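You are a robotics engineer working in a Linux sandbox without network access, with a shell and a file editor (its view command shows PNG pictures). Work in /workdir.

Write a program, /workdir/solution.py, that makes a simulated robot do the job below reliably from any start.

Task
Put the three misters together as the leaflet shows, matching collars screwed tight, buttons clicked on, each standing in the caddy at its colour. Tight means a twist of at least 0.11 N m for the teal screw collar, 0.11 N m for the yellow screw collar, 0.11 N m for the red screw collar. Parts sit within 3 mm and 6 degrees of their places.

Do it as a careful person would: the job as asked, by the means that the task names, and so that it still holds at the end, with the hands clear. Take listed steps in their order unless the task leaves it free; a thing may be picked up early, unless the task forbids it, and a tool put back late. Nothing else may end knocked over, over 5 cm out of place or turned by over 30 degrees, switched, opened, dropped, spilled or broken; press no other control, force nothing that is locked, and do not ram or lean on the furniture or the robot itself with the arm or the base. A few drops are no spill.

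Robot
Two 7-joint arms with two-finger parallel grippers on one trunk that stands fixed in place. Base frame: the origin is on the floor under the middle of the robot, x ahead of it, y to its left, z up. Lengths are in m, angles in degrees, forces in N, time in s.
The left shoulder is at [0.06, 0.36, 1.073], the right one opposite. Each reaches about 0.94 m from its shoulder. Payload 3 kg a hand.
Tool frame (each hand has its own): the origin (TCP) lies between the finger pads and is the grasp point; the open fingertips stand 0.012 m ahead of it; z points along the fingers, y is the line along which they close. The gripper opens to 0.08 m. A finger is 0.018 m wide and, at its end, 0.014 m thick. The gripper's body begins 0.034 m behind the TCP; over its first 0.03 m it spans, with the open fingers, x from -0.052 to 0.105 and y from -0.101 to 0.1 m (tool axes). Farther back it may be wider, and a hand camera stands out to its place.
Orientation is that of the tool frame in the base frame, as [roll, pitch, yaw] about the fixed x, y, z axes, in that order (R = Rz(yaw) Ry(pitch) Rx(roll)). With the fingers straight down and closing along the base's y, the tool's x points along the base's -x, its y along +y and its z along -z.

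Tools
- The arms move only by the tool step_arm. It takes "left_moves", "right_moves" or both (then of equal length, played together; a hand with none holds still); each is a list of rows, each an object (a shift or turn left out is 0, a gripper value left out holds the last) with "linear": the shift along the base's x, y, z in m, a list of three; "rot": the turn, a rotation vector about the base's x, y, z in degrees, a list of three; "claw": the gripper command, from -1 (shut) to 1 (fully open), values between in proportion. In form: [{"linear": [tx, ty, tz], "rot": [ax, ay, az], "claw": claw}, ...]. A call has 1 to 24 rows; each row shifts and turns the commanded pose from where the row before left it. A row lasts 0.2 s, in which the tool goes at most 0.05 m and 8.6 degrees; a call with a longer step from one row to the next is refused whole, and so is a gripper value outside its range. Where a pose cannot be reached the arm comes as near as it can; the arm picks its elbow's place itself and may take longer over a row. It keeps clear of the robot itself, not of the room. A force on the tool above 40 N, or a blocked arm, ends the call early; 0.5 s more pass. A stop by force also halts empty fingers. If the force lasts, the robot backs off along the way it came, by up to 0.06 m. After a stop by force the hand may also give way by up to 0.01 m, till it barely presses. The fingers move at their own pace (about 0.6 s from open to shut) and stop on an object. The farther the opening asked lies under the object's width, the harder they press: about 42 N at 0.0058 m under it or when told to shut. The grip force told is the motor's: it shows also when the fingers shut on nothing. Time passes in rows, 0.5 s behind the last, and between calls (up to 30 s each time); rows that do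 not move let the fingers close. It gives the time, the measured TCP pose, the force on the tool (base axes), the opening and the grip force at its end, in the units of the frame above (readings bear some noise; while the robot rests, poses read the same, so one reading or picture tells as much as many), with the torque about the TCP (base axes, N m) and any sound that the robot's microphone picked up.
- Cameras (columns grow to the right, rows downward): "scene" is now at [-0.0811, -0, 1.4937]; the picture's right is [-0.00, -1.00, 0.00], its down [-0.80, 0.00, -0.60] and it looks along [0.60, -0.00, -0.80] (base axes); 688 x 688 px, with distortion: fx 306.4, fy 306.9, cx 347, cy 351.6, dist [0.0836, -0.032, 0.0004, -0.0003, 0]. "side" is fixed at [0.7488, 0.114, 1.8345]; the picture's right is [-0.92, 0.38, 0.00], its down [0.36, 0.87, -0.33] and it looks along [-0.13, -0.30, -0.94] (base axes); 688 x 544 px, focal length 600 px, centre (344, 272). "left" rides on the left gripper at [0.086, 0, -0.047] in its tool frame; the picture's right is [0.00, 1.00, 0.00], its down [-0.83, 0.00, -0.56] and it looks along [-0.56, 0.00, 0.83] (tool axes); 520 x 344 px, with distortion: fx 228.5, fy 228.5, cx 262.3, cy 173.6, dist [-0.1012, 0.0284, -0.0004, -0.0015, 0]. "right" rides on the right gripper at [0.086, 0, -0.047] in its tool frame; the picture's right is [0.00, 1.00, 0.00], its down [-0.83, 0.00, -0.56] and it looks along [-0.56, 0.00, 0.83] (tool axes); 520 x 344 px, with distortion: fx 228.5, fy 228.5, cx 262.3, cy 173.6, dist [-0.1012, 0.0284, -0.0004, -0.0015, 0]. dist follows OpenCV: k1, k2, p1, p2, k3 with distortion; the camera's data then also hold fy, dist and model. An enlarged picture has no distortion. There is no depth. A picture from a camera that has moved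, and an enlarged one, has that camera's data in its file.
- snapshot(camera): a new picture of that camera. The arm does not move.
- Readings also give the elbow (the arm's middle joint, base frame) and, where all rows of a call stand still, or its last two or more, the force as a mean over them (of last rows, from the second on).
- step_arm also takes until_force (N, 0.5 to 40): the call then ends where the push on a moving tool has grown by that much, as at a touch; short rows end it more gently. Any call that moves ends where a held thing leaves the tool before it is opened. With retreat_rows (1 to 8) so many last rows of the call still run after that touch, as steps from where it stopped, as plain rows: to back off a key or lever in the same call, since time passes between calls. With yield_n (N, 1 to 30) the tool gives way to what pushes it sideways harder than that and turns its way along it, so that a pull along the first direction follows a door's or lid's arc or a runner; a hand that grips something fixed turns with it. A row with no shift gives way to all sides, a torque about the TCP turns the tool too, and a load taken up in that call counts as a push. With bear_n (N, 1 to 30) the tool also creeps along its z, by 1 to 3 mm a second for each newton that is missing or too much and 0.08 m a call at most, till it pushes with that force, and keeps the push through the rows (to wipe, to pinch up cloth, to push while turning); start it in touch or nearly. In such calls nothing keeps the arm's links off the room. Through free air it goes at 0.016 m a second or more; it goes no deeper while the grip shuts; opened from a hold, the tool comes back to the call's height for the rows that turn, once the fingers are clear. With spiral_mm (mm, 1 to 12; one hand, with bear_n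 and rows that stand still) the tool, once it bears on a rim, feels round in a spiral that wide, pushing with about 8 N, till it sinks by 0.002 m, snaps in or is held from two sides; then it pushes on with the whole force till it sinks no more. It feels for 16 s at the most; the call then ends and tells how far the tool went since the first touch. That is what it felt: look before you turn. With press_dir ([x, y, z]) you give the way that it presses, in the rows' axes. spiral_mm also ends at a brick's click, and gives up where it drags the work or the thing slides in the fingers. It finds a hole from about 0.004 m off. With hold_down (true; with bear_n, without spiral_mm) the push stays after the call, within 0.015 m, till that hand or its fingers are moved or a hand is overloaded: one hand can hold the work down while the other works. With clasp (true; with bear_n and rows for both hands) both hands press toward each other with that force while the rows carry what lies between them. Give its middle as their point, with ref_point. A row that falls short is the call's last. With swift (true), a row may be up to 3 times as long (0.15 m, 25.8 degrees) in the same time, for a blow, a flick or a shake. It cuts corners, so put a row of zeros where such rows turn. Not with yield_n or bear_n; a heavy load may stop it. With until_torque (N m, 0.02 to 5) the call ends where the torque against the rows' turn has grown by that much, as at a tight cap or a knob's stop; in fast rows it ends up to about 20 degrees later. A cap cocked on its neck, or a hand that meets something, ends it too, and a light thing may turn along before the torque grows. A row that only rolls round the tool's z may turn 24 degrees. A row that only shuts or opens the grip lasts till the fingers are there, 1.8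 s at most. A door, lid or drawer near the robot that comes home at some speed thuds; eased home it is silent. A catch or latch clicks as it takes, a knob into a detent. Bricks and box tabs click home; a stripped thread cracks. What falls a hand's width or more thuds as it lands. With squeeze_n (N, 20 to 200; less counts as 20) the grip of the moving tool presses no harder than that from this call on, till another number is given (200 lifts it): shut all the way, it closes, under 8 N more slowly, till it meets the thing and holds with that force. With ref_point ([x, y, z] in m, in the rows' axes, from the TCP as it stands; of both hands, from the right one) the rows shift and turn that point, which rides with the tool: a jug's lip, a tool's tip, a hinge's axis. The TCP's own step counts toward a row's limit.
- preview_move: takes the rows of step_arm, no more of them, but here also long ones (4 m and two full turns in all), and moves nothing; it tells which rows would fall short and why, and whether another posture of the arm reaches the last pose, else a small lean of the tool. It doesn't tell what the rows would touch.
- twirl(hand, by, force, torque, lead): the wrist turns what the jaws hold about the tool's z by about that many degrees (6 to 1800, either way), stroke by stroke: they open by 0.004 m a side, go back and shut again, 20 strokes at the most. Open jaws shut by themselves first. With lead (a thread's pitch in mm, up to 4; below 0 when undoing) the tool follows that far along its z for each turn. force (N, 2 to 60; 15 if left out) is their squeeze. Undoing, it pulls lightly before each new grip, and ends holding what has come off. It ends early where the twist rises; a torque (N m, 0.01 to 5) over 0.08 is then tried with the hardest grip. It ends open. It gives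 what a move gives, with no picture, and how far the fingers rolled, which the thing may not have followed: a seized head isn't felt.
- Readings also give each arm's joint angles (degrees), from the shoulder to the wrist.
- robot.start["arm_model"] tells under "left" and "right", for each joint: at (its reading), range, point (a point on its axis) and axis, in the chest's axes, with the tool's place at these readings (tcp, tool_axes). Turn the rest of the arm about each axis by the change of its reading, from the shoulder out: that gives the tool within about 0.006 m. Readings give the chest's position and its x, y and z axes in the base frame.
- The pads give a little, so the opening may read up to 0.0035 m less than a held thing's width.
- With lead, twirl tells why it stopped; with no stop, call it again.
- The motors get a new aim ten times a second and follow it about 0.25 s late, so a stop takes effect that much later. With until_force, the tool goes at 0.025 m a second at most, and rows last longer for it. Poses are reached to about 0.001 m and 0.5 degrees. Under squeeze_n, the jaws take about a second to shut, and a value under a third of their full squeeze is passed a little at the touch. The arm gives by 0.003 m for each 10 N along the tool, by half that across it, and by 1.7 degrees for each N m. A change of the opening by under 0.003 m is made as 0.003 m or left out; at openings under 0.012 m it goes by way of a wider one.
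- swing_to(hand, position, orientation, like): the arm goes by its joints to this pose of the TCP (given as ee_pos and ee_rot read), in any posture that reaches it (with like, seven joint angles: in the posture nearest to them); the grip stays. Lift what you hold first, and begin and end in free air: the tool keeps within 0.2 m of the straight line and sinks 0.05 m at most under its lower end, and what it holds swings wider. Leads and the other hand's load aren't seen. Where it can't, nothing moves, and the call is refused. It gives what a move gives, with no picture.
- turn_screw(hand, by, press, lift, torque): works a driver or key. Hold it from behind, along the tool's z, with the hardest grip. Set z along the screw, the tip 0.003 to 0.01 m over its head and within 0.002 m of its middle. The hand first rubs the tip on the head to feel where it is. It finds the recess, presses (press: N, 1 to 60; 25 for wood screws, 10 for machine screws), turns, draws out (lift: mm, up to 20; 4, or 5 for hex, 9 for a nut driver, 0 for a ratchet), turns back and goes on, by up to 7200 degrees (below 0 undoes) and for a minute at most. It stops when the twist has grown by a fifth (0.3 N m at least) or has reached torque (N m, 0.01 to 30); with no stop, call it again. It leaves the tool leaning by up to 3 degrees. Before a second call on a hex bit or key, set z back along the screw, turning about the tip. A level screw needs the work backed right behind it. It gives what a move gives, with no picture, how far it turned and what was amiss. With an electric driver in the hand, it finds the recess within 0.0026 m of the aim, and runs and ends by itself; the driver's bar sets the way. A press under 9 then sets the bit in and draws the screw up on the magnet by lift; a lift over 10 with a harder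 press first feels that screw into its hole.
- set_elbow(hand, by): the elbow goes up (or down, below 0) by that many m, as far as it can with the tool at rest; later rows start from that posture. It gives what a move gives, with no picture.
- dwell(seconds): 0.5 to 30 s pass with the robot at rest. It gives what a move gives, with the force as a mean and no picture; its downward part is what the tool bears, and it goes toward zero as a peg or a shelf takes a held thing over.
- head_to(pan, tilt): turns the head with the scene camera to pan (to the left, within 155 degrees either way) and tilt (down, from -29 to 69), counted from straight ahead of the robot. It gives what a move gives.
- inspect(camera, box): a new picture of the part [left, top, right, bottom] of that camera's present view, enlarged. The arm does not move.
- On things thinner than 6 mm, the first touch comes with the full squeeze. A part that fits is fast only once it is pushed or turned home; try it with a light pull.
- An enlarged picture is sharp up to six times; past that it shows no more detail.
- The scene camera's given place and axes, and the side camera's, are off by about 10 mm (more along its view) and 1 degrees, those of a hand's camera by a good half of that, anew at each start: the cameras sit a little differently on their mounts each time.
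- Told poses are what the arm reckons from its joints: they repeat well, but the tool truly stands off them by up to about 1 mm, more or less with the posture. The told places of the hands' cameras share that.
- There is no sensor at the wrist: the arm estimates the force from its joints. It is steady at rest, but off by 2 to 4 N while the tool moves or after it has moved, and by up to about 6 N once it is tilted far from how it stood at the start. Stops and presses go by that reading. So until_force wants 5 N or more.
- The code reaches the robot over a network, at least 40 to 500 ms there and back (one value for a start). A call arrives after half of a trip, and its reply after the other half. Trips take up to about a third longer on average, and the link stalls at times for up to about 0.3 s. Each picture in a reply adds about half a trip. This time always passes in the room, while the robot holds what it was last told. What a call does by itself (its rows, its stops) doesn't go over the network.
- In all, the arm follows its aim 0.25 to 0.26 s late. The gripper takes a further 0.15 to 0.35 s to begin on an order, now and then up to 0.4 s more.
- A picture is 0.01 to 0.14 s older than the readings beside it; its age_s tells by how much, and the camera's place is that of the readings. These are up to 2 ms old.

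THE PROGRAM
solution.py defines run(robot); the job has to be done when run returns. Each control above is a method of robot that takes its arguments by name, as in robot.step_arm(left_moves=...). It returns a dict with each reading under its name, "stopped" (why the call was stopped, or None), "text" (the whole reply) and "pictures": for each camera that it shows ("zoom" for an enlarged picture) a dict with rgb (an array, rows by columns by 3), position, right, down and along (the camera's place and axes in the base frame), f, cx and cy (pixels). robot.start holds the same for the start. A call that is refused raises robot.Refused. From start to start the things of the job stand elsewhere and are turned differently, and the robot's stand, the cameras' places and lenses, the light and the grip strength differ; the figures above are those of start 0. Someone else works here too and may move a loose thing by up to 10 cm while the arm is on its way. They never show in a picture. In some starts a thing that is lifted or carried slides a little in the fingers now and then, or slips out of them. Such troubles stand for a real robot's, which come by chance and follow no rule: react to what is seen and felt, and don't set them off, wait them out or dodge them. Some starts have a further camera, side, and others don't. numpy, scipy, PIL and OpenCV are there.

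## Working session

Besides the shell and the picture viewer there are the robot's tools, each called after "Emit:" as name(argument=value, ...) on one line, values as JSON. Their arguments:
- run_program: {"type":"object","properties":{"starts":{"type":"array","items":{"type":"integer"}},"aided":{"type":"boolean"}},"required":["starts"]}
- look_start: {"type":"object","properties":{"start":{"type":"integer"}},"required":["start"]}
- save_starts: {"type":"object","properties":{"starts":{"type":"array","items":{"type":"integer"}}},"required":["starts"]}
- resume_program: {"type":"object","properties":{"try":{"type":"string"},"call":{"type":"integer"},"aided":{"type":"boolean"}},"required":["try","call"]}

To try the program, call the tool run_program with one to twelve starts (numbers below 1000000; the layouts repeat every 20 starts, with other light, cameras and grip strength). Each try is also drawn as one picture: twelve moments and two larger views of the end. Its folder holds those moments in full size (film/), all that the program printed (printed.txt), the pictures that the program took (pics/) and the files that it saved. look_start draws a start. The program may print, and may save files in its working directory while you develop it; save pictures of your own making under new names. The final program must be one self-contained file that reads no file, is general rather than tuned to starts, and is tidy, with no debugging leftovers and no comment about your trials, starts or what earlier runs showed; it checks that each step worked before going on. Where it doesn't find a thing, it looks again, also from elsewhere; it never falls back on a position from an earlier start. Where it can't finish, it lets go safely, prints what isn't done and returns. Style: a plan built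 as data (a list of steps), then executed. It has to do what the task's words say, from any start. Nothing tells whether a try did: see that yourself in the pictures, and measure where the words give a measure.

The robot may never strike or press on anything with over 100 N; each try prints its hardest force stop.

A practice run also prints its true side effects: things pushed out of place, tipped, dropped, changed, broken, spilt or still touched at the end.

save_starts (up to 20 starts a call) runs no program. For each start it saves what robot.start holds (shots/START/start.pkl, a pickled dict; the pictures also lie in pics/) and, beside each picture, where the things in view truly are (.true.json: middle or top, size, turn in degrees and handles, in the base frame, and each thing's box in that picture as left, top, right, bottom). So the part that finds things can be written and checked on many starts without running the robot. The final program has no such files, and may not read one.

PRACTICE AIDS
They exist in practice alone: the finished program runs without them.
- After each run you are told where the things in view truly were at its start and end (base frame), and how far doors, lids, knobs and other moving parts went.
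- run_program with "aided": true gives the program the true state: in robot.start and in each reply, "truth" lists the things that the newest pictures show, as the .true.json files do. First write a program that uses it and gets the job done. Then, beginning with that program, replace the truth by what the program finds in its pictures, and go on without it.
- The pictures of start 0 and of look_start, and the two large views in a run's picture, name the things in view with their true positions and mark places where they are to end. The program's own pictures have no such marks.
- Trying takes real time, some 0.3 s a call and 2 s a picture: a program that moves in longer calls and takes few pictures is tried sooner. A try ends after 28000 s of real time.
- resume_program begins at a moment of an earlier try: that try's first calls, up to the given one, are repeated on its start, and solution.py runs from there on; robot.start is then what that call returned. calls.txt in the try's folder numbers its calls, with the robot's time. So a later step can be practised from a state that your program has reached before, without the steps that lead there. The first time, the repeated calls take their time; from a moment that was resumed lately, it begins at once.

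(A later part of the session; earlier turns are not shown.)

```bash
cd /workdir; cat src/h_job.py
```

```text
# ---------------------------------------------------------------------------- moving about

class Hands:
    """Both arms at the bench: choosing grips, finding ways, looking, picking up and putting down."""

    def __init__(self, robot):
        self.link, self.bench = Link(robot), Bench()
        self.arms = [Arm(self.link, "right"), Arm(self.link, "left")]
        self.chance, self.variety = np.random.default_rng(0), 0.0
        self.views = []

    def other(self, arm):
        return self.arms[arm is self.arms[0]]

    def room(self, arm, tcps, axes, opening, skip):
        """The least room round the hand and the forearm in each of these poses."""
        own, slack = hand_points(opening)
        blocks = self.bench.blocks(skip)
        return np.minimum(least_gap(tcps[:, None] + own @ axes.transpose(0, 2, 1), slack, blocks),
                          least_gap(arm.forearm(tcps, axes), FOREARM[:, 2], blocks))

    def awkwardness(self, arm, kind, poses, rise, skip):
        """How cramped, stretched and tilted the hand is in each of these grips; inf where it cannot be."""
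        tcps, axes = stacked(poses)
        low, looking, high = (self.room(arm, tcps + z * UP, axes, kind.opening, skip) for z in (0, LOOK_RISE, 0.11))
        room = np.minimum(low, looking)
        stretch = np.maximum(arm.stretch(tcps, axes), arm.stretch(tcps + rise * UP, axes))
        cost = (10 * ramp(room, 8 * MM, 0.0) + 1.5 * ramp(np.minimum(looking, high), 0.03, 0.0)
                + 5 * ramp(stretch, 0.675, FULL_STRETCH) ** 2 + np.abs([pose.tilt for pose in poses]) / 20
                + self.variety * self.chance.random(len(poses)))
        return np.where((room > 1.5 * MM) & (stretch < FULL_STRETCH), cost, np.inf)

    def costs(self, arm, kind, foot, rise, tilts, skip):
        """The costs of the grips of a part at foot, by tilt and heading. The camera is to see the part."""
        headings = arm.headings(foot)
        poses = [kind.grip(foot, heading, tilt) for tilt in tilts for heading in headings]
        tcps, axes = stacked(poses)
        middle = foot + max(kind.shape.height - 0.03, 0.004) * UP
        eyes = tcps + LOOK_RISE * UP + axes @ arm.camera.mount()[0]
        sight = middle + np.linspace(0.12, 1, 12)[:, None] * (eyes - middle)[:, None]
        hidden = ramp(least_gap(sight, 0.0, self.bench.blocks(skip)), 0.016, 0.0)
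        cost = self.awkwardness(arm, kind, poses, rise, skip) + 3 * hidden
        return cost.reshape(len(tilts), -1) + np.abs(np.linspace(-0.5, 0.5, len(headings)))

    def seat_costs(self, arm, kind, colour, tilts):
        """The costs of putting a part into its mister. A collar also wants room to turn."""
        foot = at_height(self.bench.axis(colour), COLLAR_HOME if kind is COLLARS else kind.seat)
        skip = self.bench.mister(colour) + [self.bench.part(kind, colour)]
        cost = self.costs(arm, kind, foot, kind.over - foot[2], tilts, skip)
        return cost + 4 * (1 - free_turn(cost) / 300) if kind is COLLARS else cost

    def choose(self, part, tilts, onward):
        """The best arm and grip for a part, given the costs onward(arm) of putting it down."""
        best = (np.inf, None, None)
        for arm in self.arms:
            rise = max(LOOK_RISE, part.kind.rise)
            cost = self.costs(arm, part.kind, part.foot, rise, tilts, [part, *self.bench.around(part.foot)])
            cost = cost + onward(arm).min(1, keepdims=True) + 0.5 * (apart(arm.tcp, arm.rest.tcp) < 0.02)
            i, j = np.unravel_index(cost.argmin(), cost.shape)
            if cost[i, j] < best[0]:
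                best = (cost[i, j], arm, part.kind.grip(part.foot, arm.headings(part.foot)[j], tilts[i]))
        return best

    def travel(self, arm, goal):
        """Go to goal: up, across at the lowest height that clears everything, and down."""
        arm.raise_elbow()
        start = arm.pose
        if apart(start.tcp, goal.tcp) < 0.01 and np.linalg.norm(turn_between(start.axes, goal.axes)) < 5:
            return arm.move(goal)
        ends = [self.way_out(arm, end) for end in (start, goal)]
        vias = [[]]
        for middle in np.outer((0.5, 0.4), at_height(start.tcp + goal.tcp, 0.0)):
            limits = np.sort(arm.headings(middle))[[0, -1]]
            vias.append([Pose(middle, np.clip(end.heading, *limits), end.tilt) for end in ends])
        most, best = 0.008, None
        for z, via in itertools.product(np.arange(min(start.tcp[2], goal.tcp[2]), 1.24, 0.015), vias):
            corners = [start, ends[0], *(pose.above(z) for pose in (ends[0], *via, ends[1])), ends[1], goal]
            room = self.room_along(arm, corners)
            if room > most + 1 * MM:
                most, best = room, corners
            if room > 0.018:
                break
        if best is None:
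            raise Trouble(f"the {arm.side} arm has no clear way to {np.round(goal.tcp, 3)}")
        for pose in best[1:]:
            arm.move(pose, 0.025 if arm.hold else 0.04)

    def way_out(self, arm, end):
        """This pose, or one beside it, from which the hand is free to rise."""
        most, best = -np.inf, end
        for size, way in [(0, 0), *itertools.product((0.03, 0.06, 0.09), range(0, 360, 45))]:
            pose = end.shifted(size * level(way))
            room = self.room_along(arm, [end, pose, pose.above(TABLE + 0.22)])
            if room > most + 2 * MM:
                most, best = room, pose
            if room > 0.018:
                break
        return best

    def room_along(self, arm, corners):
        """The least room for hand and load on this way. Near its ends less is asked for."""
        tcps, axes = stacked([pose for a, b in itertools.pairwise(corners) for pose in a.towards(b, 0.015, 8)])
        to_end = np.minimum(*(np.linalg.norm(tcps - end.tcp, axis=1) for end in (corners[0], corners[-1])))
        if arm.stretch(tcps, axes)[to_end > 1 * MM].max(initial=0) > FULL_STRETCH + 3 * MM:
            return -np.inf
        skip = [arm.hold.part] if arm.hold else []
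        room = self.room(arm, tcps, axes, arm.opening, skip)
        if arm.hold:
            load = tcps[:, None] + arm.hold.points[::4] @ axes.transpose(0, 2, 1)
            room = np.minimum(room, least_gap(load, 6 * MM, self.bench.blocks(skip)))
        return (room + 0.016 * ramp(to_end, 0.06, 0.0)).min()

    def park(self, arm):
        self.travel(arm, arm.rest)
        with suppress(Trouble):
            arm.straighten()

    # ---- looking

    def sweep(self, arm, points=None):
        """Pictures from all round, of the work area or of these points, a little different each time."""
        self.park(self.other(arm))
        arm.open(0.08)
        views = []
        for *tcp, heading, tilt in SURVEY[arm.side]:
            heading += 4 * self.variety * self.chance.uniform(-1, 1)
            with suppress(Trouble):
                self.travel(arm, Pose(np.array(tcp), heading, tilt))
                views.append(arm.look(points, 0.03))
        if len(views) < 3:
            raise Trouble(f"the {arm.side} hand cannot get to look at the table")
        return views

    def calibrate(self, arm, views):
        """Correct this arm's camera on the caddy, first from afar and then from near."""
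        bench = self.bench
        arm.camera.white = measure_white(views)
        first = not self.other(arm).camera
        if first:
            bench.find_caddy(views)
            bench.find_tall_things(views)
        else:
            calibrate(views, [bench.caddy], 0.018)
        span = at_height(bench.caddy.middle - arm.shoulder, 0.0)
        tcp = at_height(arm.shoulder + unit(span) * min(np.linalg.norm(span), 0.74), TABLE + 0.165)
        near = []
        for roll in (60, -40, -140):
            pose = Pose(tcp, bearing(span) + arm.sign * roll)
            if self.room(arm, *stacked([pose]), arm.opening, ())[0] > 0.01:
                self.travel(arm, pose)
                near.append(arm.look(bench.caddy.points))
        if calibrate(views + near, [bench.caddy], 0.003)[1] < GOOD_FIT:
            raise Trouble(f"the {arm.side} camera's pictures do not agree on the caddy")
        arm.camera.calibrated = True
        if first:
            bench.find_tall_things(views)

    def survey(self):
        views = []
        for arm in self.arms:
            own = self.sweep(arm)
            if not arm.camera.calibrated:
                self.calibrate(arm, own)
            views += own
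        self.bench.read(views)
        self.views = views

    def view_of(self, arm, points, skip, margin=0.01):
        view = arm.look(points, margin)
        self.bench.hide_in_front(view, points.reshape(-1, 3).mean(0), skip)
        if arm.hold:
            view.cover(arm.tcp + arm.hold.points @ arm.axes.T)
        return view

    def sight(self, arm, part):
        """Measure where a part is, from near."""
        shape = part.kind.shape
        view = self.view_of(arm, part.foot + shape.rings(), [part])
        foot, share = fit_upright(view, shape, part.foot, 0.009)
        painted = part.kind is PUMPS or paint_share(view, shape, foot, np.eye(3), part.surface) > 0.25
        if share < (FAIR_FIT if part.fitted else GOOD_FIT) or not painted:
            part.lose(part.foot)
            raise Trouble(f"{part} is not where it was seen")
        part.foot = part.last_seen = at_height(foot, part.foot[2])

    def examine(self, part):
        """Search the last survey for a part that is astray, and measure from several sides how it lies."""
        part.lose(part.last_seen)
        shape, best = part.kind.whole, (GOOD_FIT, None, UP)
        for middle, axes in self.bench.guesses(self.views, part, self.chance):
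            arm = min(self.arms, key=lambda arm: apart(np.mean(SURVEY[arm.side], 0), middle))
            views = self.sweep(arm, middle + 0.6 * shape.length * np.vstack([np.eye(3), -np.eye(3)]))
            fit = fit_fallen(views, shape, part.surface, middle, axes, self.bench.blocks())
            best = max(best, fit, key=lambda fit: fit[0])
            if best[0] > SURE_FIT:
                break
        _, part.foot, part.axis = best
        if part.foot is None:
            raise Trouble(f"{part} is not to be seen")
        part.last_seen = part.foot

    # ---- picking up and putting down

    def pick(self, arm, part, grip):
        if arm is None:
            raise Trouble(f"no hand has room to take {part}")
        self.park(self.other(arm))
        kind = part.kind
        arm.open(kind.opening)
        self.travel(arm, grip.shifted(LOOK_RISE * UP))
        self.sight(arm, part)
        self.close_on(arm, part, kind.grip(part.foot, grip.heading, grip.tilt))
        part.fitted = False
        self.lift(arm, part.foot[2] + kind.rise)

    def close_on(self, arm, part, grip, lean=0.0):
        """Sink onto a part and grip it. It leans by so many degrees along the hand's heading."""
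        if self.room(arm, *stacked([grip]), arm.opening, [part, *self.bench.around(part.foot)])[0] < 0.5 * MM:
            raise Trouble(f"there is no room to grip {part}")
        arm.settle(grip.above(arm.tcp[2]))
        if arm.touch(grip.tcp[2]) and arm.tcp[2] > grip.tcp[2] + 2.5 * MM:
            raise Trouble(f"the hand met something over {part}")
        arm.settle(Pose(at_height(grip.tcp, arm.tcp[2]), grip.heading, grip.tilt))
        arm.shut(part.width)
        tilt = wrap(arm.pose.tilt + lean)
        arm.hold = Hold(part, attitude(0, tilt) @ arm.axes.T @ (part.foot - arm.tcp) * (1, 0, 1), tilt)

    @staticmethod
    def foot_in(arm):
        return arm.tcp + arm.axes @ arm.hold.point

    def lift(self, arm, height):
        """Raise what is held till its foot is at this height."""
        arm.move(arm.pose.shifted((height - self.foot_in(arm)[2]) * UP), 0.015)

    @staticmethod
    def inspect_hold(arm):
        hold = arm.hold
        if not arm.grips(hold.part.width):
            raise Trouble(f"{hold.part} has left the hand")
        if hold.refit(arm.look(arm.tcp + hold.points @ arm.axes.T)) < 0.3:
            raise Trouble(f"{hold.part} does not sit in the fingers as it should")

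    def lower(self, arm, heading, stops):
        """Lower what is held, with its foot through these places. True if it rests at the last."""
        hold = arm.hold
        deepest = max(hold.kind.play, 4 * MM)
        for foot in stops:
            last = foot is stops[-1]
            goal = hold.pose(foot, heading)
            arm.settle(Pose(at_height(goal.tcp, arm.tcp[2]), heading, hold.tilt), hold.point)
            if arm.touch(goal.tcp[2] - (deepest + 1 * MM) * last):
                break
        if not arm.grips(hold.part.width):
            raise Trouble(f"{hold.part} has left the hand")
        return -deepest < self.foot_in(arm)[2] - stops[-1][2] < hold.kind.play

    @staticmethod
    def release(arm, foot, fitted=False):
        """Let go of what is held, whose foot now rests at this place, and rise."""
        part, arm.hold = arm.hold.part, None
        part.foot, part.fitted, part.last_seen = foot, fitted, foot
        arm.open(part.kind.opening)
        arm.move(arm.pose.shifted(LOOK_RISE * UP), 0.015)

    @staticmethod
    def best_heading(arm, foot, costs):
        headings = arm.headings(foot)
        cost = costs[0] + np.abs(headings - arm.pose.heading) / 500
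        if not np.isfinite(cost.min()):
            raise Trouble(f"the {arm.side} hand has no room at {np.round(foot, 3)}")
        return headings[cost.argmin()]

    def put_down(self, arm, foot):
        """Stand what is held on a free place."""
        hold, rise = arm.hold, arm.hold.kind.rise
        costs = self.costs(arm, hold.kind, foot, rise, [hold.tilt], [hold.part, *self.bench.around(foot)])
        heading = self.best_heading(arm, foot, costs)
        self.travel(arm, hold.pose(foot + rise * UP, heading))
        self.inspect_hold(arm)
        if not self.lower(arm, heading, [foot + rise / 3 * UP, foot]):
            raise Trouble(f"{hold.part} met something on the way down")
        self.release(arm, foot)

    def set_free(self, arm):
        """Sink as far as the hand has room or till what it holds rests on something, open and rise."""
        part, pose, arm.hold = arm.hold.part, arm.pose, None
        part.lose(arm.tcp)
        if arm.grips(None):
            depths = np.arange(0, pose.tcp[2] - TABLE, 1 * MM)
            room = self.room(arm, *stacked([pose.shifted(-depth * UP) for depth in depths]), arm.opening, ())
            arm.touch(pose.tcp[2] - depths[max(np.argmax(room < 2 * MM) - 1, 0)])
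        arm.open(max(part.kind.opening, arm.opening + 0.012))
        arm.move(arm.pose.above(min(arm.tcp[2] + 0.06, TABLE + 0.2)), 0.015)

    # ---- standing up what has fallen

    @staticmethod
    def crosswise(arm, part, kind, skew):
        """Grips across the axis of a fallen part: the pose, the part's lean along its heading, a cost."""
        headings, points = arm.headings(part.foot), part.points
        ways = [(bearing(part.axis) + skew + 180 * k, part.lean * (-1) ** k, ALL_TILTS[1:]) for k in range(-3, 4)]
        if abs(part.lean - 90) > 82:
            ways = [(heading, 180.0 * (part.lean > 90), ALL_TILTS[1::2]) for heading in headings if kind is part.kind]
        shifts = np.array([0, -5, 5] if kind.whole.length < 0.03 else [0]) * MM
        for heading, lean, tilts in ways:
            for tilt in tilts - lean % 5 if headings.min() <= heading <= headings.max() else ():
                tcp = part.foot + (kind.tips + finger_drop(min(abs(wrap(tilt + lean)), 90))) * part.axis
                if ((points - tcp) @ attitude(heading, tilt))[:, 2].min() < -0.032:
                    continue
                heights = max(TABLE + finger_drop(tilt) - tcp[2], -1.2 * MM) + np.array([1.2, 2.7, 6]) * MM
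                for height, shift in itertools.product(heights, shifts):
                    if height * abs(level(lean)[1]) < finger_drop(tilt) - 1 * MM:
                        yield (Pose(tcp + height * UP + shift * level(heading), heading, tilt), lean,
                               300 * height + 800 * abs(shift) + abs(skew) / 8)

    def rescues(self, arm, part):
        """Good ways for this arm to take up a fallen part.

        At best it then goes upright onto a free place, or a pump, which cannot stand, into its
        bottle. Else it is laid down where it is easier to take.
        """
        bench, usual = self.bench, part.kind
        foot = at_height(bench.axis(part.colour), usual.seat) if usual is PUMPS else bench.free_spot(arm, part)
        leaving = self.costs(arm, usual, foot, usual.rise, ALL_TILTS, [part, *bench.around(foot)])
        for kind, skew in [(usual, 0), *usual.other_grips()]:
            grips = list(self.crosswise(arm, part, kind, skew))
            if not grips:
                continue
            poses, leans, extra = zip(*grips)
            taking = self.awkwardness(arm, kind, poses, 0.08, [part, *bench.around(part.foot)]) + extra
            taking += (kind is not usual) * (1 + 50 * abs(kind.tips - usual.tips))
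            upright = np.add([pose.tilt for pose in poses], leans)
            amiss = np.array([lying_tilt(tilt)[0] for tilt in upright])
            cost = taking + 0.1 * amiss + LAYING_DOWN * (1 + (amiss > 0.65 * (90 - usual.whole.tipping)))
            i = cost.argmin()
            yield Rescue(cost[i], arm, kind.opening, poses[i], leans[i], None)
            slant = np.abs(wrap(upright[:, None] - ALL_TILTS))
            cost = taking[:, None] + leaving.min(1) + 20 * usual.whole.length * slant
            cost[np.hypot(slant, skew) > 0.75 * usual.whole.tipping] = np.inf
            if usual is PUMPS and (kind.tips < -0.03 or not bench.mister(part.colour)):
                continue
            i, j = np.unravel_index(cost.argmin(), cost.shape)
            end = Pose(foot, arm.headings(foot)[leaving[j].argmin()], ALL_TILTS[j])
            yield Rescue(cost[i, j], arm, kind.opening, poses[i], leans[i], end)

    def lying_pose(self, arm):
        """Where to lay down what is held, with room to take it again."""
        hold, (_, tilt, side) = arm.hold, lying_tilt(arm.hold.tilt)

        def choice(spot, heading):
            end, way = hold.over(spot + 0.015 * UP, heading, tilt), heading + 90 * (1 - side)
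            top = spot + 0.025 * UP + 0.4 * hold.kind.whole.length * level(way)
            limits = np.sort(arm.headings(top))[[1, -2]]
            again = [Pose(top, way + 180 * k, 25 if k % 2 else -45) for k in range(-3, 4)
                     if limits[0] < way + 180 * k < limits[1]]
            later = np.minimum(self.awkwardness(arm, hold.kind, again, 0.08, [hold.part]), 16)
            room = self.room_along(arm, [end.shifted(0.1 * UP), end])
            return later.min() + 0.2 * later.mean() - 1000 * min(room, 0.03), end

        return best_of(choice(spot, heading) for spot in self.bench.free_spots(arm, hold.part)
                       for heading in arm.headings(spot))[1]

    def best_rescue(self, part):
        return min((way for arm in self.arms for way in self.rescues(arm, part)), key=lambda way: way.cost)

    def stand_up(self, part):
        way = self.best_rescue(part)
        if not np.isfinite(way.cost):
            raise Trouble(f"no hand has room to take {part} where it has fallen")
        arm, end = way.arm, way.end
        self.park(self.other(arm))
        arm.open(way.opening)
        self.travel(arm, way.grip.shifted(LOOK_RISE * UP))
        self.close_on(arm, part, way.grip, way.lean)
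        arm.move(arm.pose.shifted(part.kind.rise * (part.axis if part.lean < 45 else UP)), 0.015)
        if end is None:
            self.travel(arm, self.lying_pose(arm))
        elif part.kind is PUMPS:
            over = at_height(end.tcp, PUMPS.over)
            self.travel(arm, arm.hold.pose(over, end.heading))
            self.inspect_hold(arm)
            arm.settle(arm.hold.pose(over, end.heading), arm.hold.point)
        else:
            self.travel(arm, arm.hold.over(end.tcp + 0.03 * UP, end.heading, end.tilt))
        self.set_free(arm)


@dataclass
class Rescue:
    """A way to take up a fallen part, which leans so much along the hand's heading.

    The end is where the part goes upright, with the hand's heading and tilt there, or None to lay it down.
    """
    cost: float
    arm: Arm
    opening: float
    grip: Pose
    lean: float
    end: Pose


def best_of(choices):
    """The choice with the least cost, which each has in its first place."""
    return min(choices, key=lambda choice: choice[0])


def stacked(poses):
    """The places and the axes of these poses as two arrays."""
    angles = [(-pose.tilt, pose.heading) for pose in poses]
    axes = Rotation.from_euler("yz", angles, degrees=True).as_matrix() * (-1, 1, -1)
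    return np.array([pose.tcp for pose in poses]), axes


def lying_tilt(upright):
    """How best to lay down a part that is upright at this tilt of the hand.

    Gives the degrees by which it will not be level, the hand's tilt, and 1 if the part's top
    then points along the heading, else -1.
    """
    ways = []
    for side in (1, -1):
        wanted = wrap(upright - 90 * side)
        tilt = min(max(wanted, -50), 30)
        ways.append((abs(wanted - tilt), tilt, side))
    return min(ways)


def free_turn(costs):
    """For each grip, the degrees that the hand can turn clockwise from it."""
    free = np.zeros(costs.shape)
    for j in range(costs.shape[1] - 2, -1, -1):
        free[:, j] = np.where(costs[:, j + 1] < AWKWARD, free[:, j + 1] + 10, 0)
    return free
```

```bash
cd /workdir; cat src/i_job.py src/j_plan.py
```

```text
# ---------------------------------------------------------------------------- the job

class Job(Hands):
    """The steps of the leaflet."""

    def __init__(self, robot):
        super().__init__(robot)
        self.turned = dict.fromkeys(COLOURS, 0.0)

    def aside(self, part):
        """The best arm and grip for moving a part to a free place."""
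        return self.choose(part, STEEP_TILTS, lambda arm: self.costs(
            arm, part.kind, self.bench.free_spot(arm, part), 0.03, STEEP_TILTS, [part]))

    def move_aside(self, part):
        _, arm, grip = self.aside(part)
        self.pick(arm, part, grip)
        self.put_down(arm, self.bench.free_spot(arm, part))

    def clear_way(self, part, cost, enough):
        """Move aside the few things that keep the cost() of taking a part from being low enough.

        Misters are lifted out of the caddy only if there is no other way. True if anything was moved.
        """
        def without(things):
            with self.bench.supposing(dict.fromkeys(things)):
                return cost()

        if cost() < enough:
            return False
        things = [thing for thing in self.bench.movable(also_fitted=np.isinf(enough))
                  if thing is not part and apart(thing.foot, part.foot) < 0.2]
        least = without(things)
        if least >= enough:
            return False
        for thing in sorted(things, key=lambda thing: -apart(thing.foot, part.foot) - thing.fitted):
            fewer = [other for other in things if other is not thing]
            if without(fewer) < min(enough, least + 2 * AWKWARD):
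                things = fewer
        self.bench.kept_clear.append(Block(part.foot, TABLE, 0.12))
        for thing in sorted(things, key=lambda thing: -thing.kind.whole.height):
            self.move_aside(thing)
        return True

    def put_back(self, busy=None):
        """Stand the misters that were in the way back in the caddy."""
        for body in self.bench.displaced():
            if body.astray and body is not busy:
                self.recover(body)
        for body in self.bench.displaced():
            if body is not busy:
                self.stand_in_hole(self.take(body))

    def recover(self, part):
        """Find a part that is astray, and turn it till it is seen to stand upright."""
        cleared = False
        for _ in range(7):
            self.examine(part)
            if part.lean < 5:
                part.foot, part.axis = at_height(part.foot, max(part.foot[2], TABLE)), UP
                home = apart(part.foot, self.bench.axis(part.colour)) < 6 * MM
                if home or np.isfinite(min(self.straight(part, part.colour)[0], self.aside(part)[0])):
                    part.astray, part.fitted = False, home and part.kind is COLLARS
                    return
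            if part.kind is PUMPS and not cleared:
                self.put_back()
            cleared = self.clear_way(part, lambda: self.best_rescue(part).cost, np.inf)
            if not cleared:
                self.stand_up(part)
            self.survey()
        raise Trouble(f"{part} does not stand up")

    def bring_out(self, part, cost_as_it_is):
        """Move an awkwardly placed part to a free place, and before it what stands in the way."""
        worthwhile = cost_as_it_is - AWKWARD
        if worthwhile > AWKWARD:
            self.clear_way(part, lambda: self.aside(part)[0], worthwhile)
            if self.aside(part)[0] < worthwhile:
                self.move_aside(part)

    def make_room(self):
        """Bring out the small parts that the bottles would shut in once they are in the caddy."""
        for part in [part for part in self.bench.parts.values() if part.astray]:
            self.recover(part)
        for part in self.bench.loose(COLLARS, BUTTONS):
            with self.bench.supposing(self.bench.filled()):
                later = self.aside(part)[0]
            self.bring_out(part, later)

    def straight(self, part, colour):
        """The best arm and grip for taking a part straight to that mister."""
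        return self.choose(part, TILTS, lambda arm: self.seat_costs(arm, part.kind, colour, TILTS))

    def take(self, part):
        _, arm, grip = self.straight(part, part.colour)
        if arm is None and not part.fitted:
            part.lose(part.foot)
        self.pick(arm, part, grip)
        return arm

    def fetch(self, part):
        """Pick a part up so that it can go into its mister, by way of a free place if need be."""
        if part.astray or part.foot is None:
            self.recover(part)
        elif part.kind is BUTTONS:
            easiest = min(self.bench.loose(BUTTONS), key=lambda other: self.straight(other, part.colour)[0])
            part.foot, easiest.foot, easiest.last_seen = easiest.foot, part.foot, part.foot
        if part.kind is not PUMPS and not part.fitted:
            self.bring_out(part, self.straight(part, part.colour)[0])
        self.put_back(part)
        return self.take(part)

    def sight_hole(self, arm, colour):
        caddy = self.bench.caddy
        view = self.view_of(arm, caddy.points, [arm.hold.part])
        self.bench.hide(view, [part for c in COLOURS if c != colour for part in self.bench.mister(c)])
        numbers, share = align([view], Caddy.outline, Caddy.pose, caddy.numbers, (0.004, 0.004, 2), 0.005)
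        if share < GOOD_FIT:
            raise Trouble("the caddy is not where it was seen")
        self.bench.move_caddy(numbers)
        return caddy.hole(colour)

    def sight_mister(self, arm, colour, shapes):
        """Measure the places of these shapes, each given with its height, on a mister's axis."""
        feet = [at_height(self.bench.axis(colour), z) for _, z in shapes]
        points = np.vstack([foot + shape.rings() for (shape, _), foot in zip(shapes, feet)])
        view = self.view_of(arm, points, [arm.hold.part] if arm.hold else [], 0.006)
        fits = [fit_upright(view, shape, foot, 0.004) for (shape, _), foot in zip(shapes, feet)]
        if min(share for _, share in fits) < FAIR_FIT:
            raise Trouble(f"the {colour} mister does not look as it should")
        return [foot for foot, _ in fits]

    def aim(self, arm, colour):
        """Where the held part's axis has to be to go home."""
        kind = arm.hold.kind
        if kind in (BOTTLES, *BODIES):
            return self.sight_hole(arm, colour)
        shapes = {PUMPS: [(NECK, CADDY_FLOOR)], COLLARS: [(NECK, CADDY_FLOOR), (PUMP, PUMPS.seat)],
                  BUTTONS: [(CAPPED, COLLAR_HOME)]}[kind]
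        return np.mean(self.sight_mister(arm, colour, shapes), 0)

    @staticmethod
    def shun(arm, point):
        """An extra cost on the headings near the present one, to see and try from another side."""
        return 2.0 * (np.abs(arm.headings(point) - arm.pose.heading) < 50)

    def insert(self, arm, colour):
        """Lower what is held onto its seat in the mister. Returns the place of its foot."""
        hold, kind = arm.hold, arm.hold.kind
        for tried in range(3):
            axis = self.bench.axis(colour)
            costs = self.seat_costs(arm, kind, colour, [hold.tilt])
            heading = self.best_heading(arm, axis, costs + self.shun(arm, axis) * bool(tried))
            self.travel(arm, hold.pose(at_height(axis, kind.over), heading))
            self.inspect_hold(arm)
            try:
                axis = self.aim(arm, colour)
            except Trouble as trouble:
                why = trouble
                continue
            if self.lower(arm, heading, [at_height(axis, kind.near), at_height(axis, kind.seat)]):
                return at_height(axis, kind.seat)
            why = "it met something on the way"
            self.lift(arm, kind.over)
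        raise Trouble(f"{hold.part} does not go home: {why}")

    def confirm(self, arm, part, shapes):
        """See, from other sides if need be, that a part is in its place; else it is lost."""
        colour, axis = part.colour, part.foot
        for tried in range(3):
            with suppress(Trouble):
                if tried:
                    costs = self.seat_costs(arm, BUTTONS, colour, [0])
                    heading = self.best_heading(arm, axis, costs + self.shun(arm, axis))
                    self.travel(arm, BUTTONS.grip(at_height(axis, BUTTONS.over), heading, 0))
                return self.sight_mister(arm, colour, shapes)
        part.lose(axis)
        raise Trouble(f"{part} is not in its place")

    def stand_in_hole(self, arm):
        body = arm.hold.part
        self.release(arm, self.insert(arm, body.colour), fitted=True)
        body.foot = at_height(self.confirm(arm, body, [(body.kind.whole.shoulders, CADDY_FLOOR)])[0], CADDY_FLOOR)

    def stand_bottle(self, colour):
        self.stand_in_hole(self.fetch(self.bench.part(BOTTLES, colour)))
        self.bench.join(colour, BARE)

    def drop_in_pump(self, colour):
        """Put a pump in, and set it anew if it sits off the middle of the neck."""
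        pump = self.bench.part(PUMPS, colour)
        for _ in range(3):
            arm = self.fetch(pump)
            self.release(arm, self.insert(arm, colour), fitted=True)
            neck, foot = self.confirm(arm, pump, [(NECK, CADDY_FLOOR), (PUMP, PUMPS.seat)])
            pump.foot = at_height(foot, PUMPS.seat)
            if apart(neck, foot) < 1.6 * MM:
                break
        self.bench.join(colour, PUMPED)

    def stroke(self, arm, colour):
        """Press on the held collar and turn it clockwise as far as the hand can go."""
        axis, pose = self.foot_in(arm), arm.pose
        headings = arm.headings(axis)
        index = np.abs(headings - pose.heading).argmin()
        angle = free_turn(self.seat_costs(arm, COLLARS, colour, [pose.tilt]) - 4)[0, index]
        angle = min(angle, max(THREAD_TURN - self.turned[colour], 60))
        arm.bear(SCREW_PRESS, [{}] * 4)
        if angle:
            arm.bear(SCREW_PRESS, arm.roll(-angle, axis))
        self.turned[colour] += pose.heading - arm.pose.heading
        arm.bear(1, [{}] * 3)
        self.release(arm, self.foot_in(arm), fitted=True)

    def start_collar(self, colour):
        collar = self.bench.part(COLLARS, colour)
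        if collar.foot is None:
            self.recover(collar)
        if collar.fitted:
            return
        arm = self.fetch(collar)
        self.turned[colour] = 0.0
        collar.foot, collar.fitted = self.insert(arm, colour), True
        self.stroke(arm, colour)

    def sight_collar(self, arm, collar):
        """Measure a collar on its mister. It may not be as far down its thread as it was felt to be."""
        axis, best = self.bench.axis(collar.colour), (None, FAIR_FIT)
        view = self.view_of(arm, at_height(axis, collar.foot[2]) + CAPPED.rings(), [], 0.006)
        for z in (collar.foot[2], *np.arange(COLLAR_HOME, PUMPS.seat + 3 * MM, 2.4 * MM)):
            fit = fit_upright(view, capped(PUMPS.seat - z), at_height(axis, z), 0.004, 0.5 * MM)
            best = max(best, fit, key=lambda fit: fit[1])
            if best[1] > SURE_FIT:
                break
        collar.foot = best[0]
        if collar.foot is None:
            collar.lose(axis)
            raise Trouble(f"{collar} is not on its thread")

    def take_collar(self, colour):
        """Grip a collar on its mister, at the start of the longest turn that a hand can make."""
        collar = self.bench.part(COLLARS, colour)
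        choices = []
        for arm in self.arms:
            cost = self.seat_costs(arm, COLLARS, colour, TILTS) + 0.5 * (apart(arm.tcp, arm.rest.tcp) < 0.02)
            i, j = np.unravel_index(cost.argmin(), cost.shape)
            choices.append((cost[i, j], arm, arm.headings(collar.foot)[j], TILTS[i]))
        cost, arm, heading, tilt = best_of(choices)
        if not np.isfinite(cost):
            raise Trouble(f"no hand has room at {collar}")
        self.park(self.other(arm))
        arm.open(COLLARS.opening)
        self.travel(arm, COLLARS.grip(collar.foot, heading, tilt).shifted(LOOK_RISE * UP))
        self.sight_collar(arm, collar)
        self.close_on(arm, collar, COLLARS.grip(collar.foot, heading, tilt))
        return arm

    def screw_down(self, colour):
        """Turn a collar stroke by stroke till it has run down its thread."""
        collar = self.bench.part(COLLARS, colour)
        self.start_collar(colour)
        for _ in range(20):
            self.stroke(self.take_collar(colour), colour)
            if self.turned[colour] > THREAD_TURN - 20 and collar.foot[2] < COLLAR_HOME + 2 * MM:
                return self.bench.join(colour, SCREWED)
        raise Trouble(f"{collar} does not run down its thread")

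    def twist(self, arm):
        """Turn the collar against the bottle in the other hand till it is tight.

        The torque readings drift while the arms move but are steady at rest, so the twist
        is measured as the change in them when the other hand lets go of the bottle.
        """
        def reading():
            return (arm.reading("ft_torque")[2] - helper.reading("ft_torque")[2]) / 2

        helper, start, proofs = self.other(arm), arm.pose, 0
        for _ in range(60):
            helper.shut(2 * BOTTLE.radius)
            if start.heading - arm.pose.heading > 75 or not arm.grips(COLLARS.width):
                arm.open(COLLARS.opening)
                arm.settle(Pose(arm.tcp, start.heading, start.tilt))
                arm.shut(COLLARS.width)
            stopped = arm.step([{"rot": [0, 0, -5]}]).get("stopped")
            if not arm.grips(COLLARS.width):
                continue
            if stopped:
                raise Trouble(f"the twist was stopped: {stopped}")
            held = reading()
            helper.open(2 * BOTTLE.radius + 0.008)
            proofs += held - reading() > TIGHT
            if proofs == 2:
                return
        raise Trouble("the collar turns without getting tight")

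    def twist_in_both_hands(self, arm):
        """Hold the mister up, bring the other hand to its bottle, twist, and take that hand away."""
        helper, hold = self.other(arm), arm.hold
        meeting = hold.pose(np.array([0.55, 0.05 * arm.sign, TABLE + 0.245]), -30 * arm.sign)
        self.travel(arm, meeting)
        self.inspect_hold(arm)
        arm.settle(hold.pose(self.foot_in(arm), meeting.heading))
        heading = 70 * arm.sign
        body = Pose(self.foot_in(arm) + 0.028 * UP - 0.003 * level(heading), heading, 90.0)
        way = [helper.rest, Pose(np.array([0.55, 0.35 * helper.sign, 1.15]), heading, 30.0),
               body.shifted(-0.15 * level(heading)), body.shifted(-0.04 * level(heading))]
        helper.open(0.08)
        passed = []
        try:
            for pose in way:
                helper.move(pose)
                passed.append(pose)
            helper.settle(body)
            self.twist(arm)
        finally:
            helper.open(0.08)
            for pose in passed[::-1]:
                helper.move(pose)

    def tighten(self, colour):
        """Lift the mister by its collar, twist it tight and stand it back."""
        arm = self.fetch(self.bench.part(SCREWED, colour))
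        self.twist_in_both_hands(arm)
        self.stand_in_hole(arm)

    def click_button(self, colour):
        button = self.bench.part(BUTTONS, colour)
        arm = self.fetch(button)
        self.link.heard = ""
        foot = self.insert(arm, colour)
        for force in (16, 26):
            if "snap" not in self.link.heard:
                arm.bear(force, [{}] * 6)
        arm.bear(1, [{}] * 3)
        if "snap" not in self.link.heard:
            self.lift(arm, BUTTONS.over)
            raise Trouble(f"{button} did not click")
        self.release(arm, foot, fitted=True)
        self.bench.join(colour, FINISHED)

    def put_away(self, arm):
        """Free a hand: a mister goes into its hole, a pump back to where it was, the rest onto the table."""
        part = arm.hold.part
        if part.fitted:
            self.release(arm, part.foot, fitted=True)
        elif part.kind in BODIES:
            self.release(arm, self.insert(arm, part.colour), fitted=True)
        else:
            self.put_down(arm, part.foot if part.kind is PUMPS else self.bench.free_spot(arm, part))

    def let_go(self):
        """Put away what the hands hold and raise them."""
        for arm in self.arms:
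            for _ in range(2):
                with suppress(Exception):
                    if arm.hold and arm.grips(arm.hold.part.width) and not arm.hold.part.astray:
                        self.put_away(arm)
            with suppress(Trouble):
                if arm.hold:
                    self.set_free(arm)
                arm.open(min(arm.opening + 0.008, 0.08))
                arm.move(arm.pose.above(TABLE + 0.16), 0.02)


# ---------------------------------------------------------------------------- the plan

@dataclass(frozen=True)
class Step:
    text: str
    action: object
    colour: str = None
    optional: bool = False


def for_each(*steps):
    return [Step(text.format(colour), action, colour) for colour in COLOURS for text, action in steps]


PLAN = [
    Step("find the caddy and the parts", Job.survey),
    Step("bring out small parts that would be shut in", Job.make_room, optional=True),
    *for_each(("stand the {} bottle in the caddy", Job.stand_bottle)),
    *for_each(("put a pump into the {} bottle", Job.drop_in_pump)),
    Step("look for the collars and buttons again", Job.survey, optional=True),
    *for_each(("start the {} collar on its thread", Job.start_collar),
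              ("screw the {} collar down", Job.screw_down),
              ("twist the {} collar tight", Job.tighten)),
    *for_each(("click a button onto the {} mister", Job.click_button)),
    Step("leave no mister outside the caddy", Job.put_back),
]


def attempt(job, step):
    """Do a step, looking round afresh after each failure. True if it worked."""
    for tried in range(ATTEMPTS):
        job.variety = 0.7 * tried
        try:
            if tried and step.action is not Job.survey:
                job.survey()
            step.action(job, *[step.colour] * bool(step.colour))
            return True
        except Exception as trouble:
            print(f"{step.text}: {trouble}")
            job.let_go()
    return False


def run(robot):
    job, undone = Job(robot), []
    for step in PLAN:
        blocked = any(earlier.colour in (step.colour, None) for earlier in undone)
        if (blocked or not attempt(job, step)) and not step.optional:
            undone.append(step)
    for arm in job.arms:
        with suppress(Trouble):
            job.park(arm)
    for step in undone:
        print(f"Not done: {step.text}")
    if not undone:
        print("All three misters are put together and stand in the caddy.")
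```

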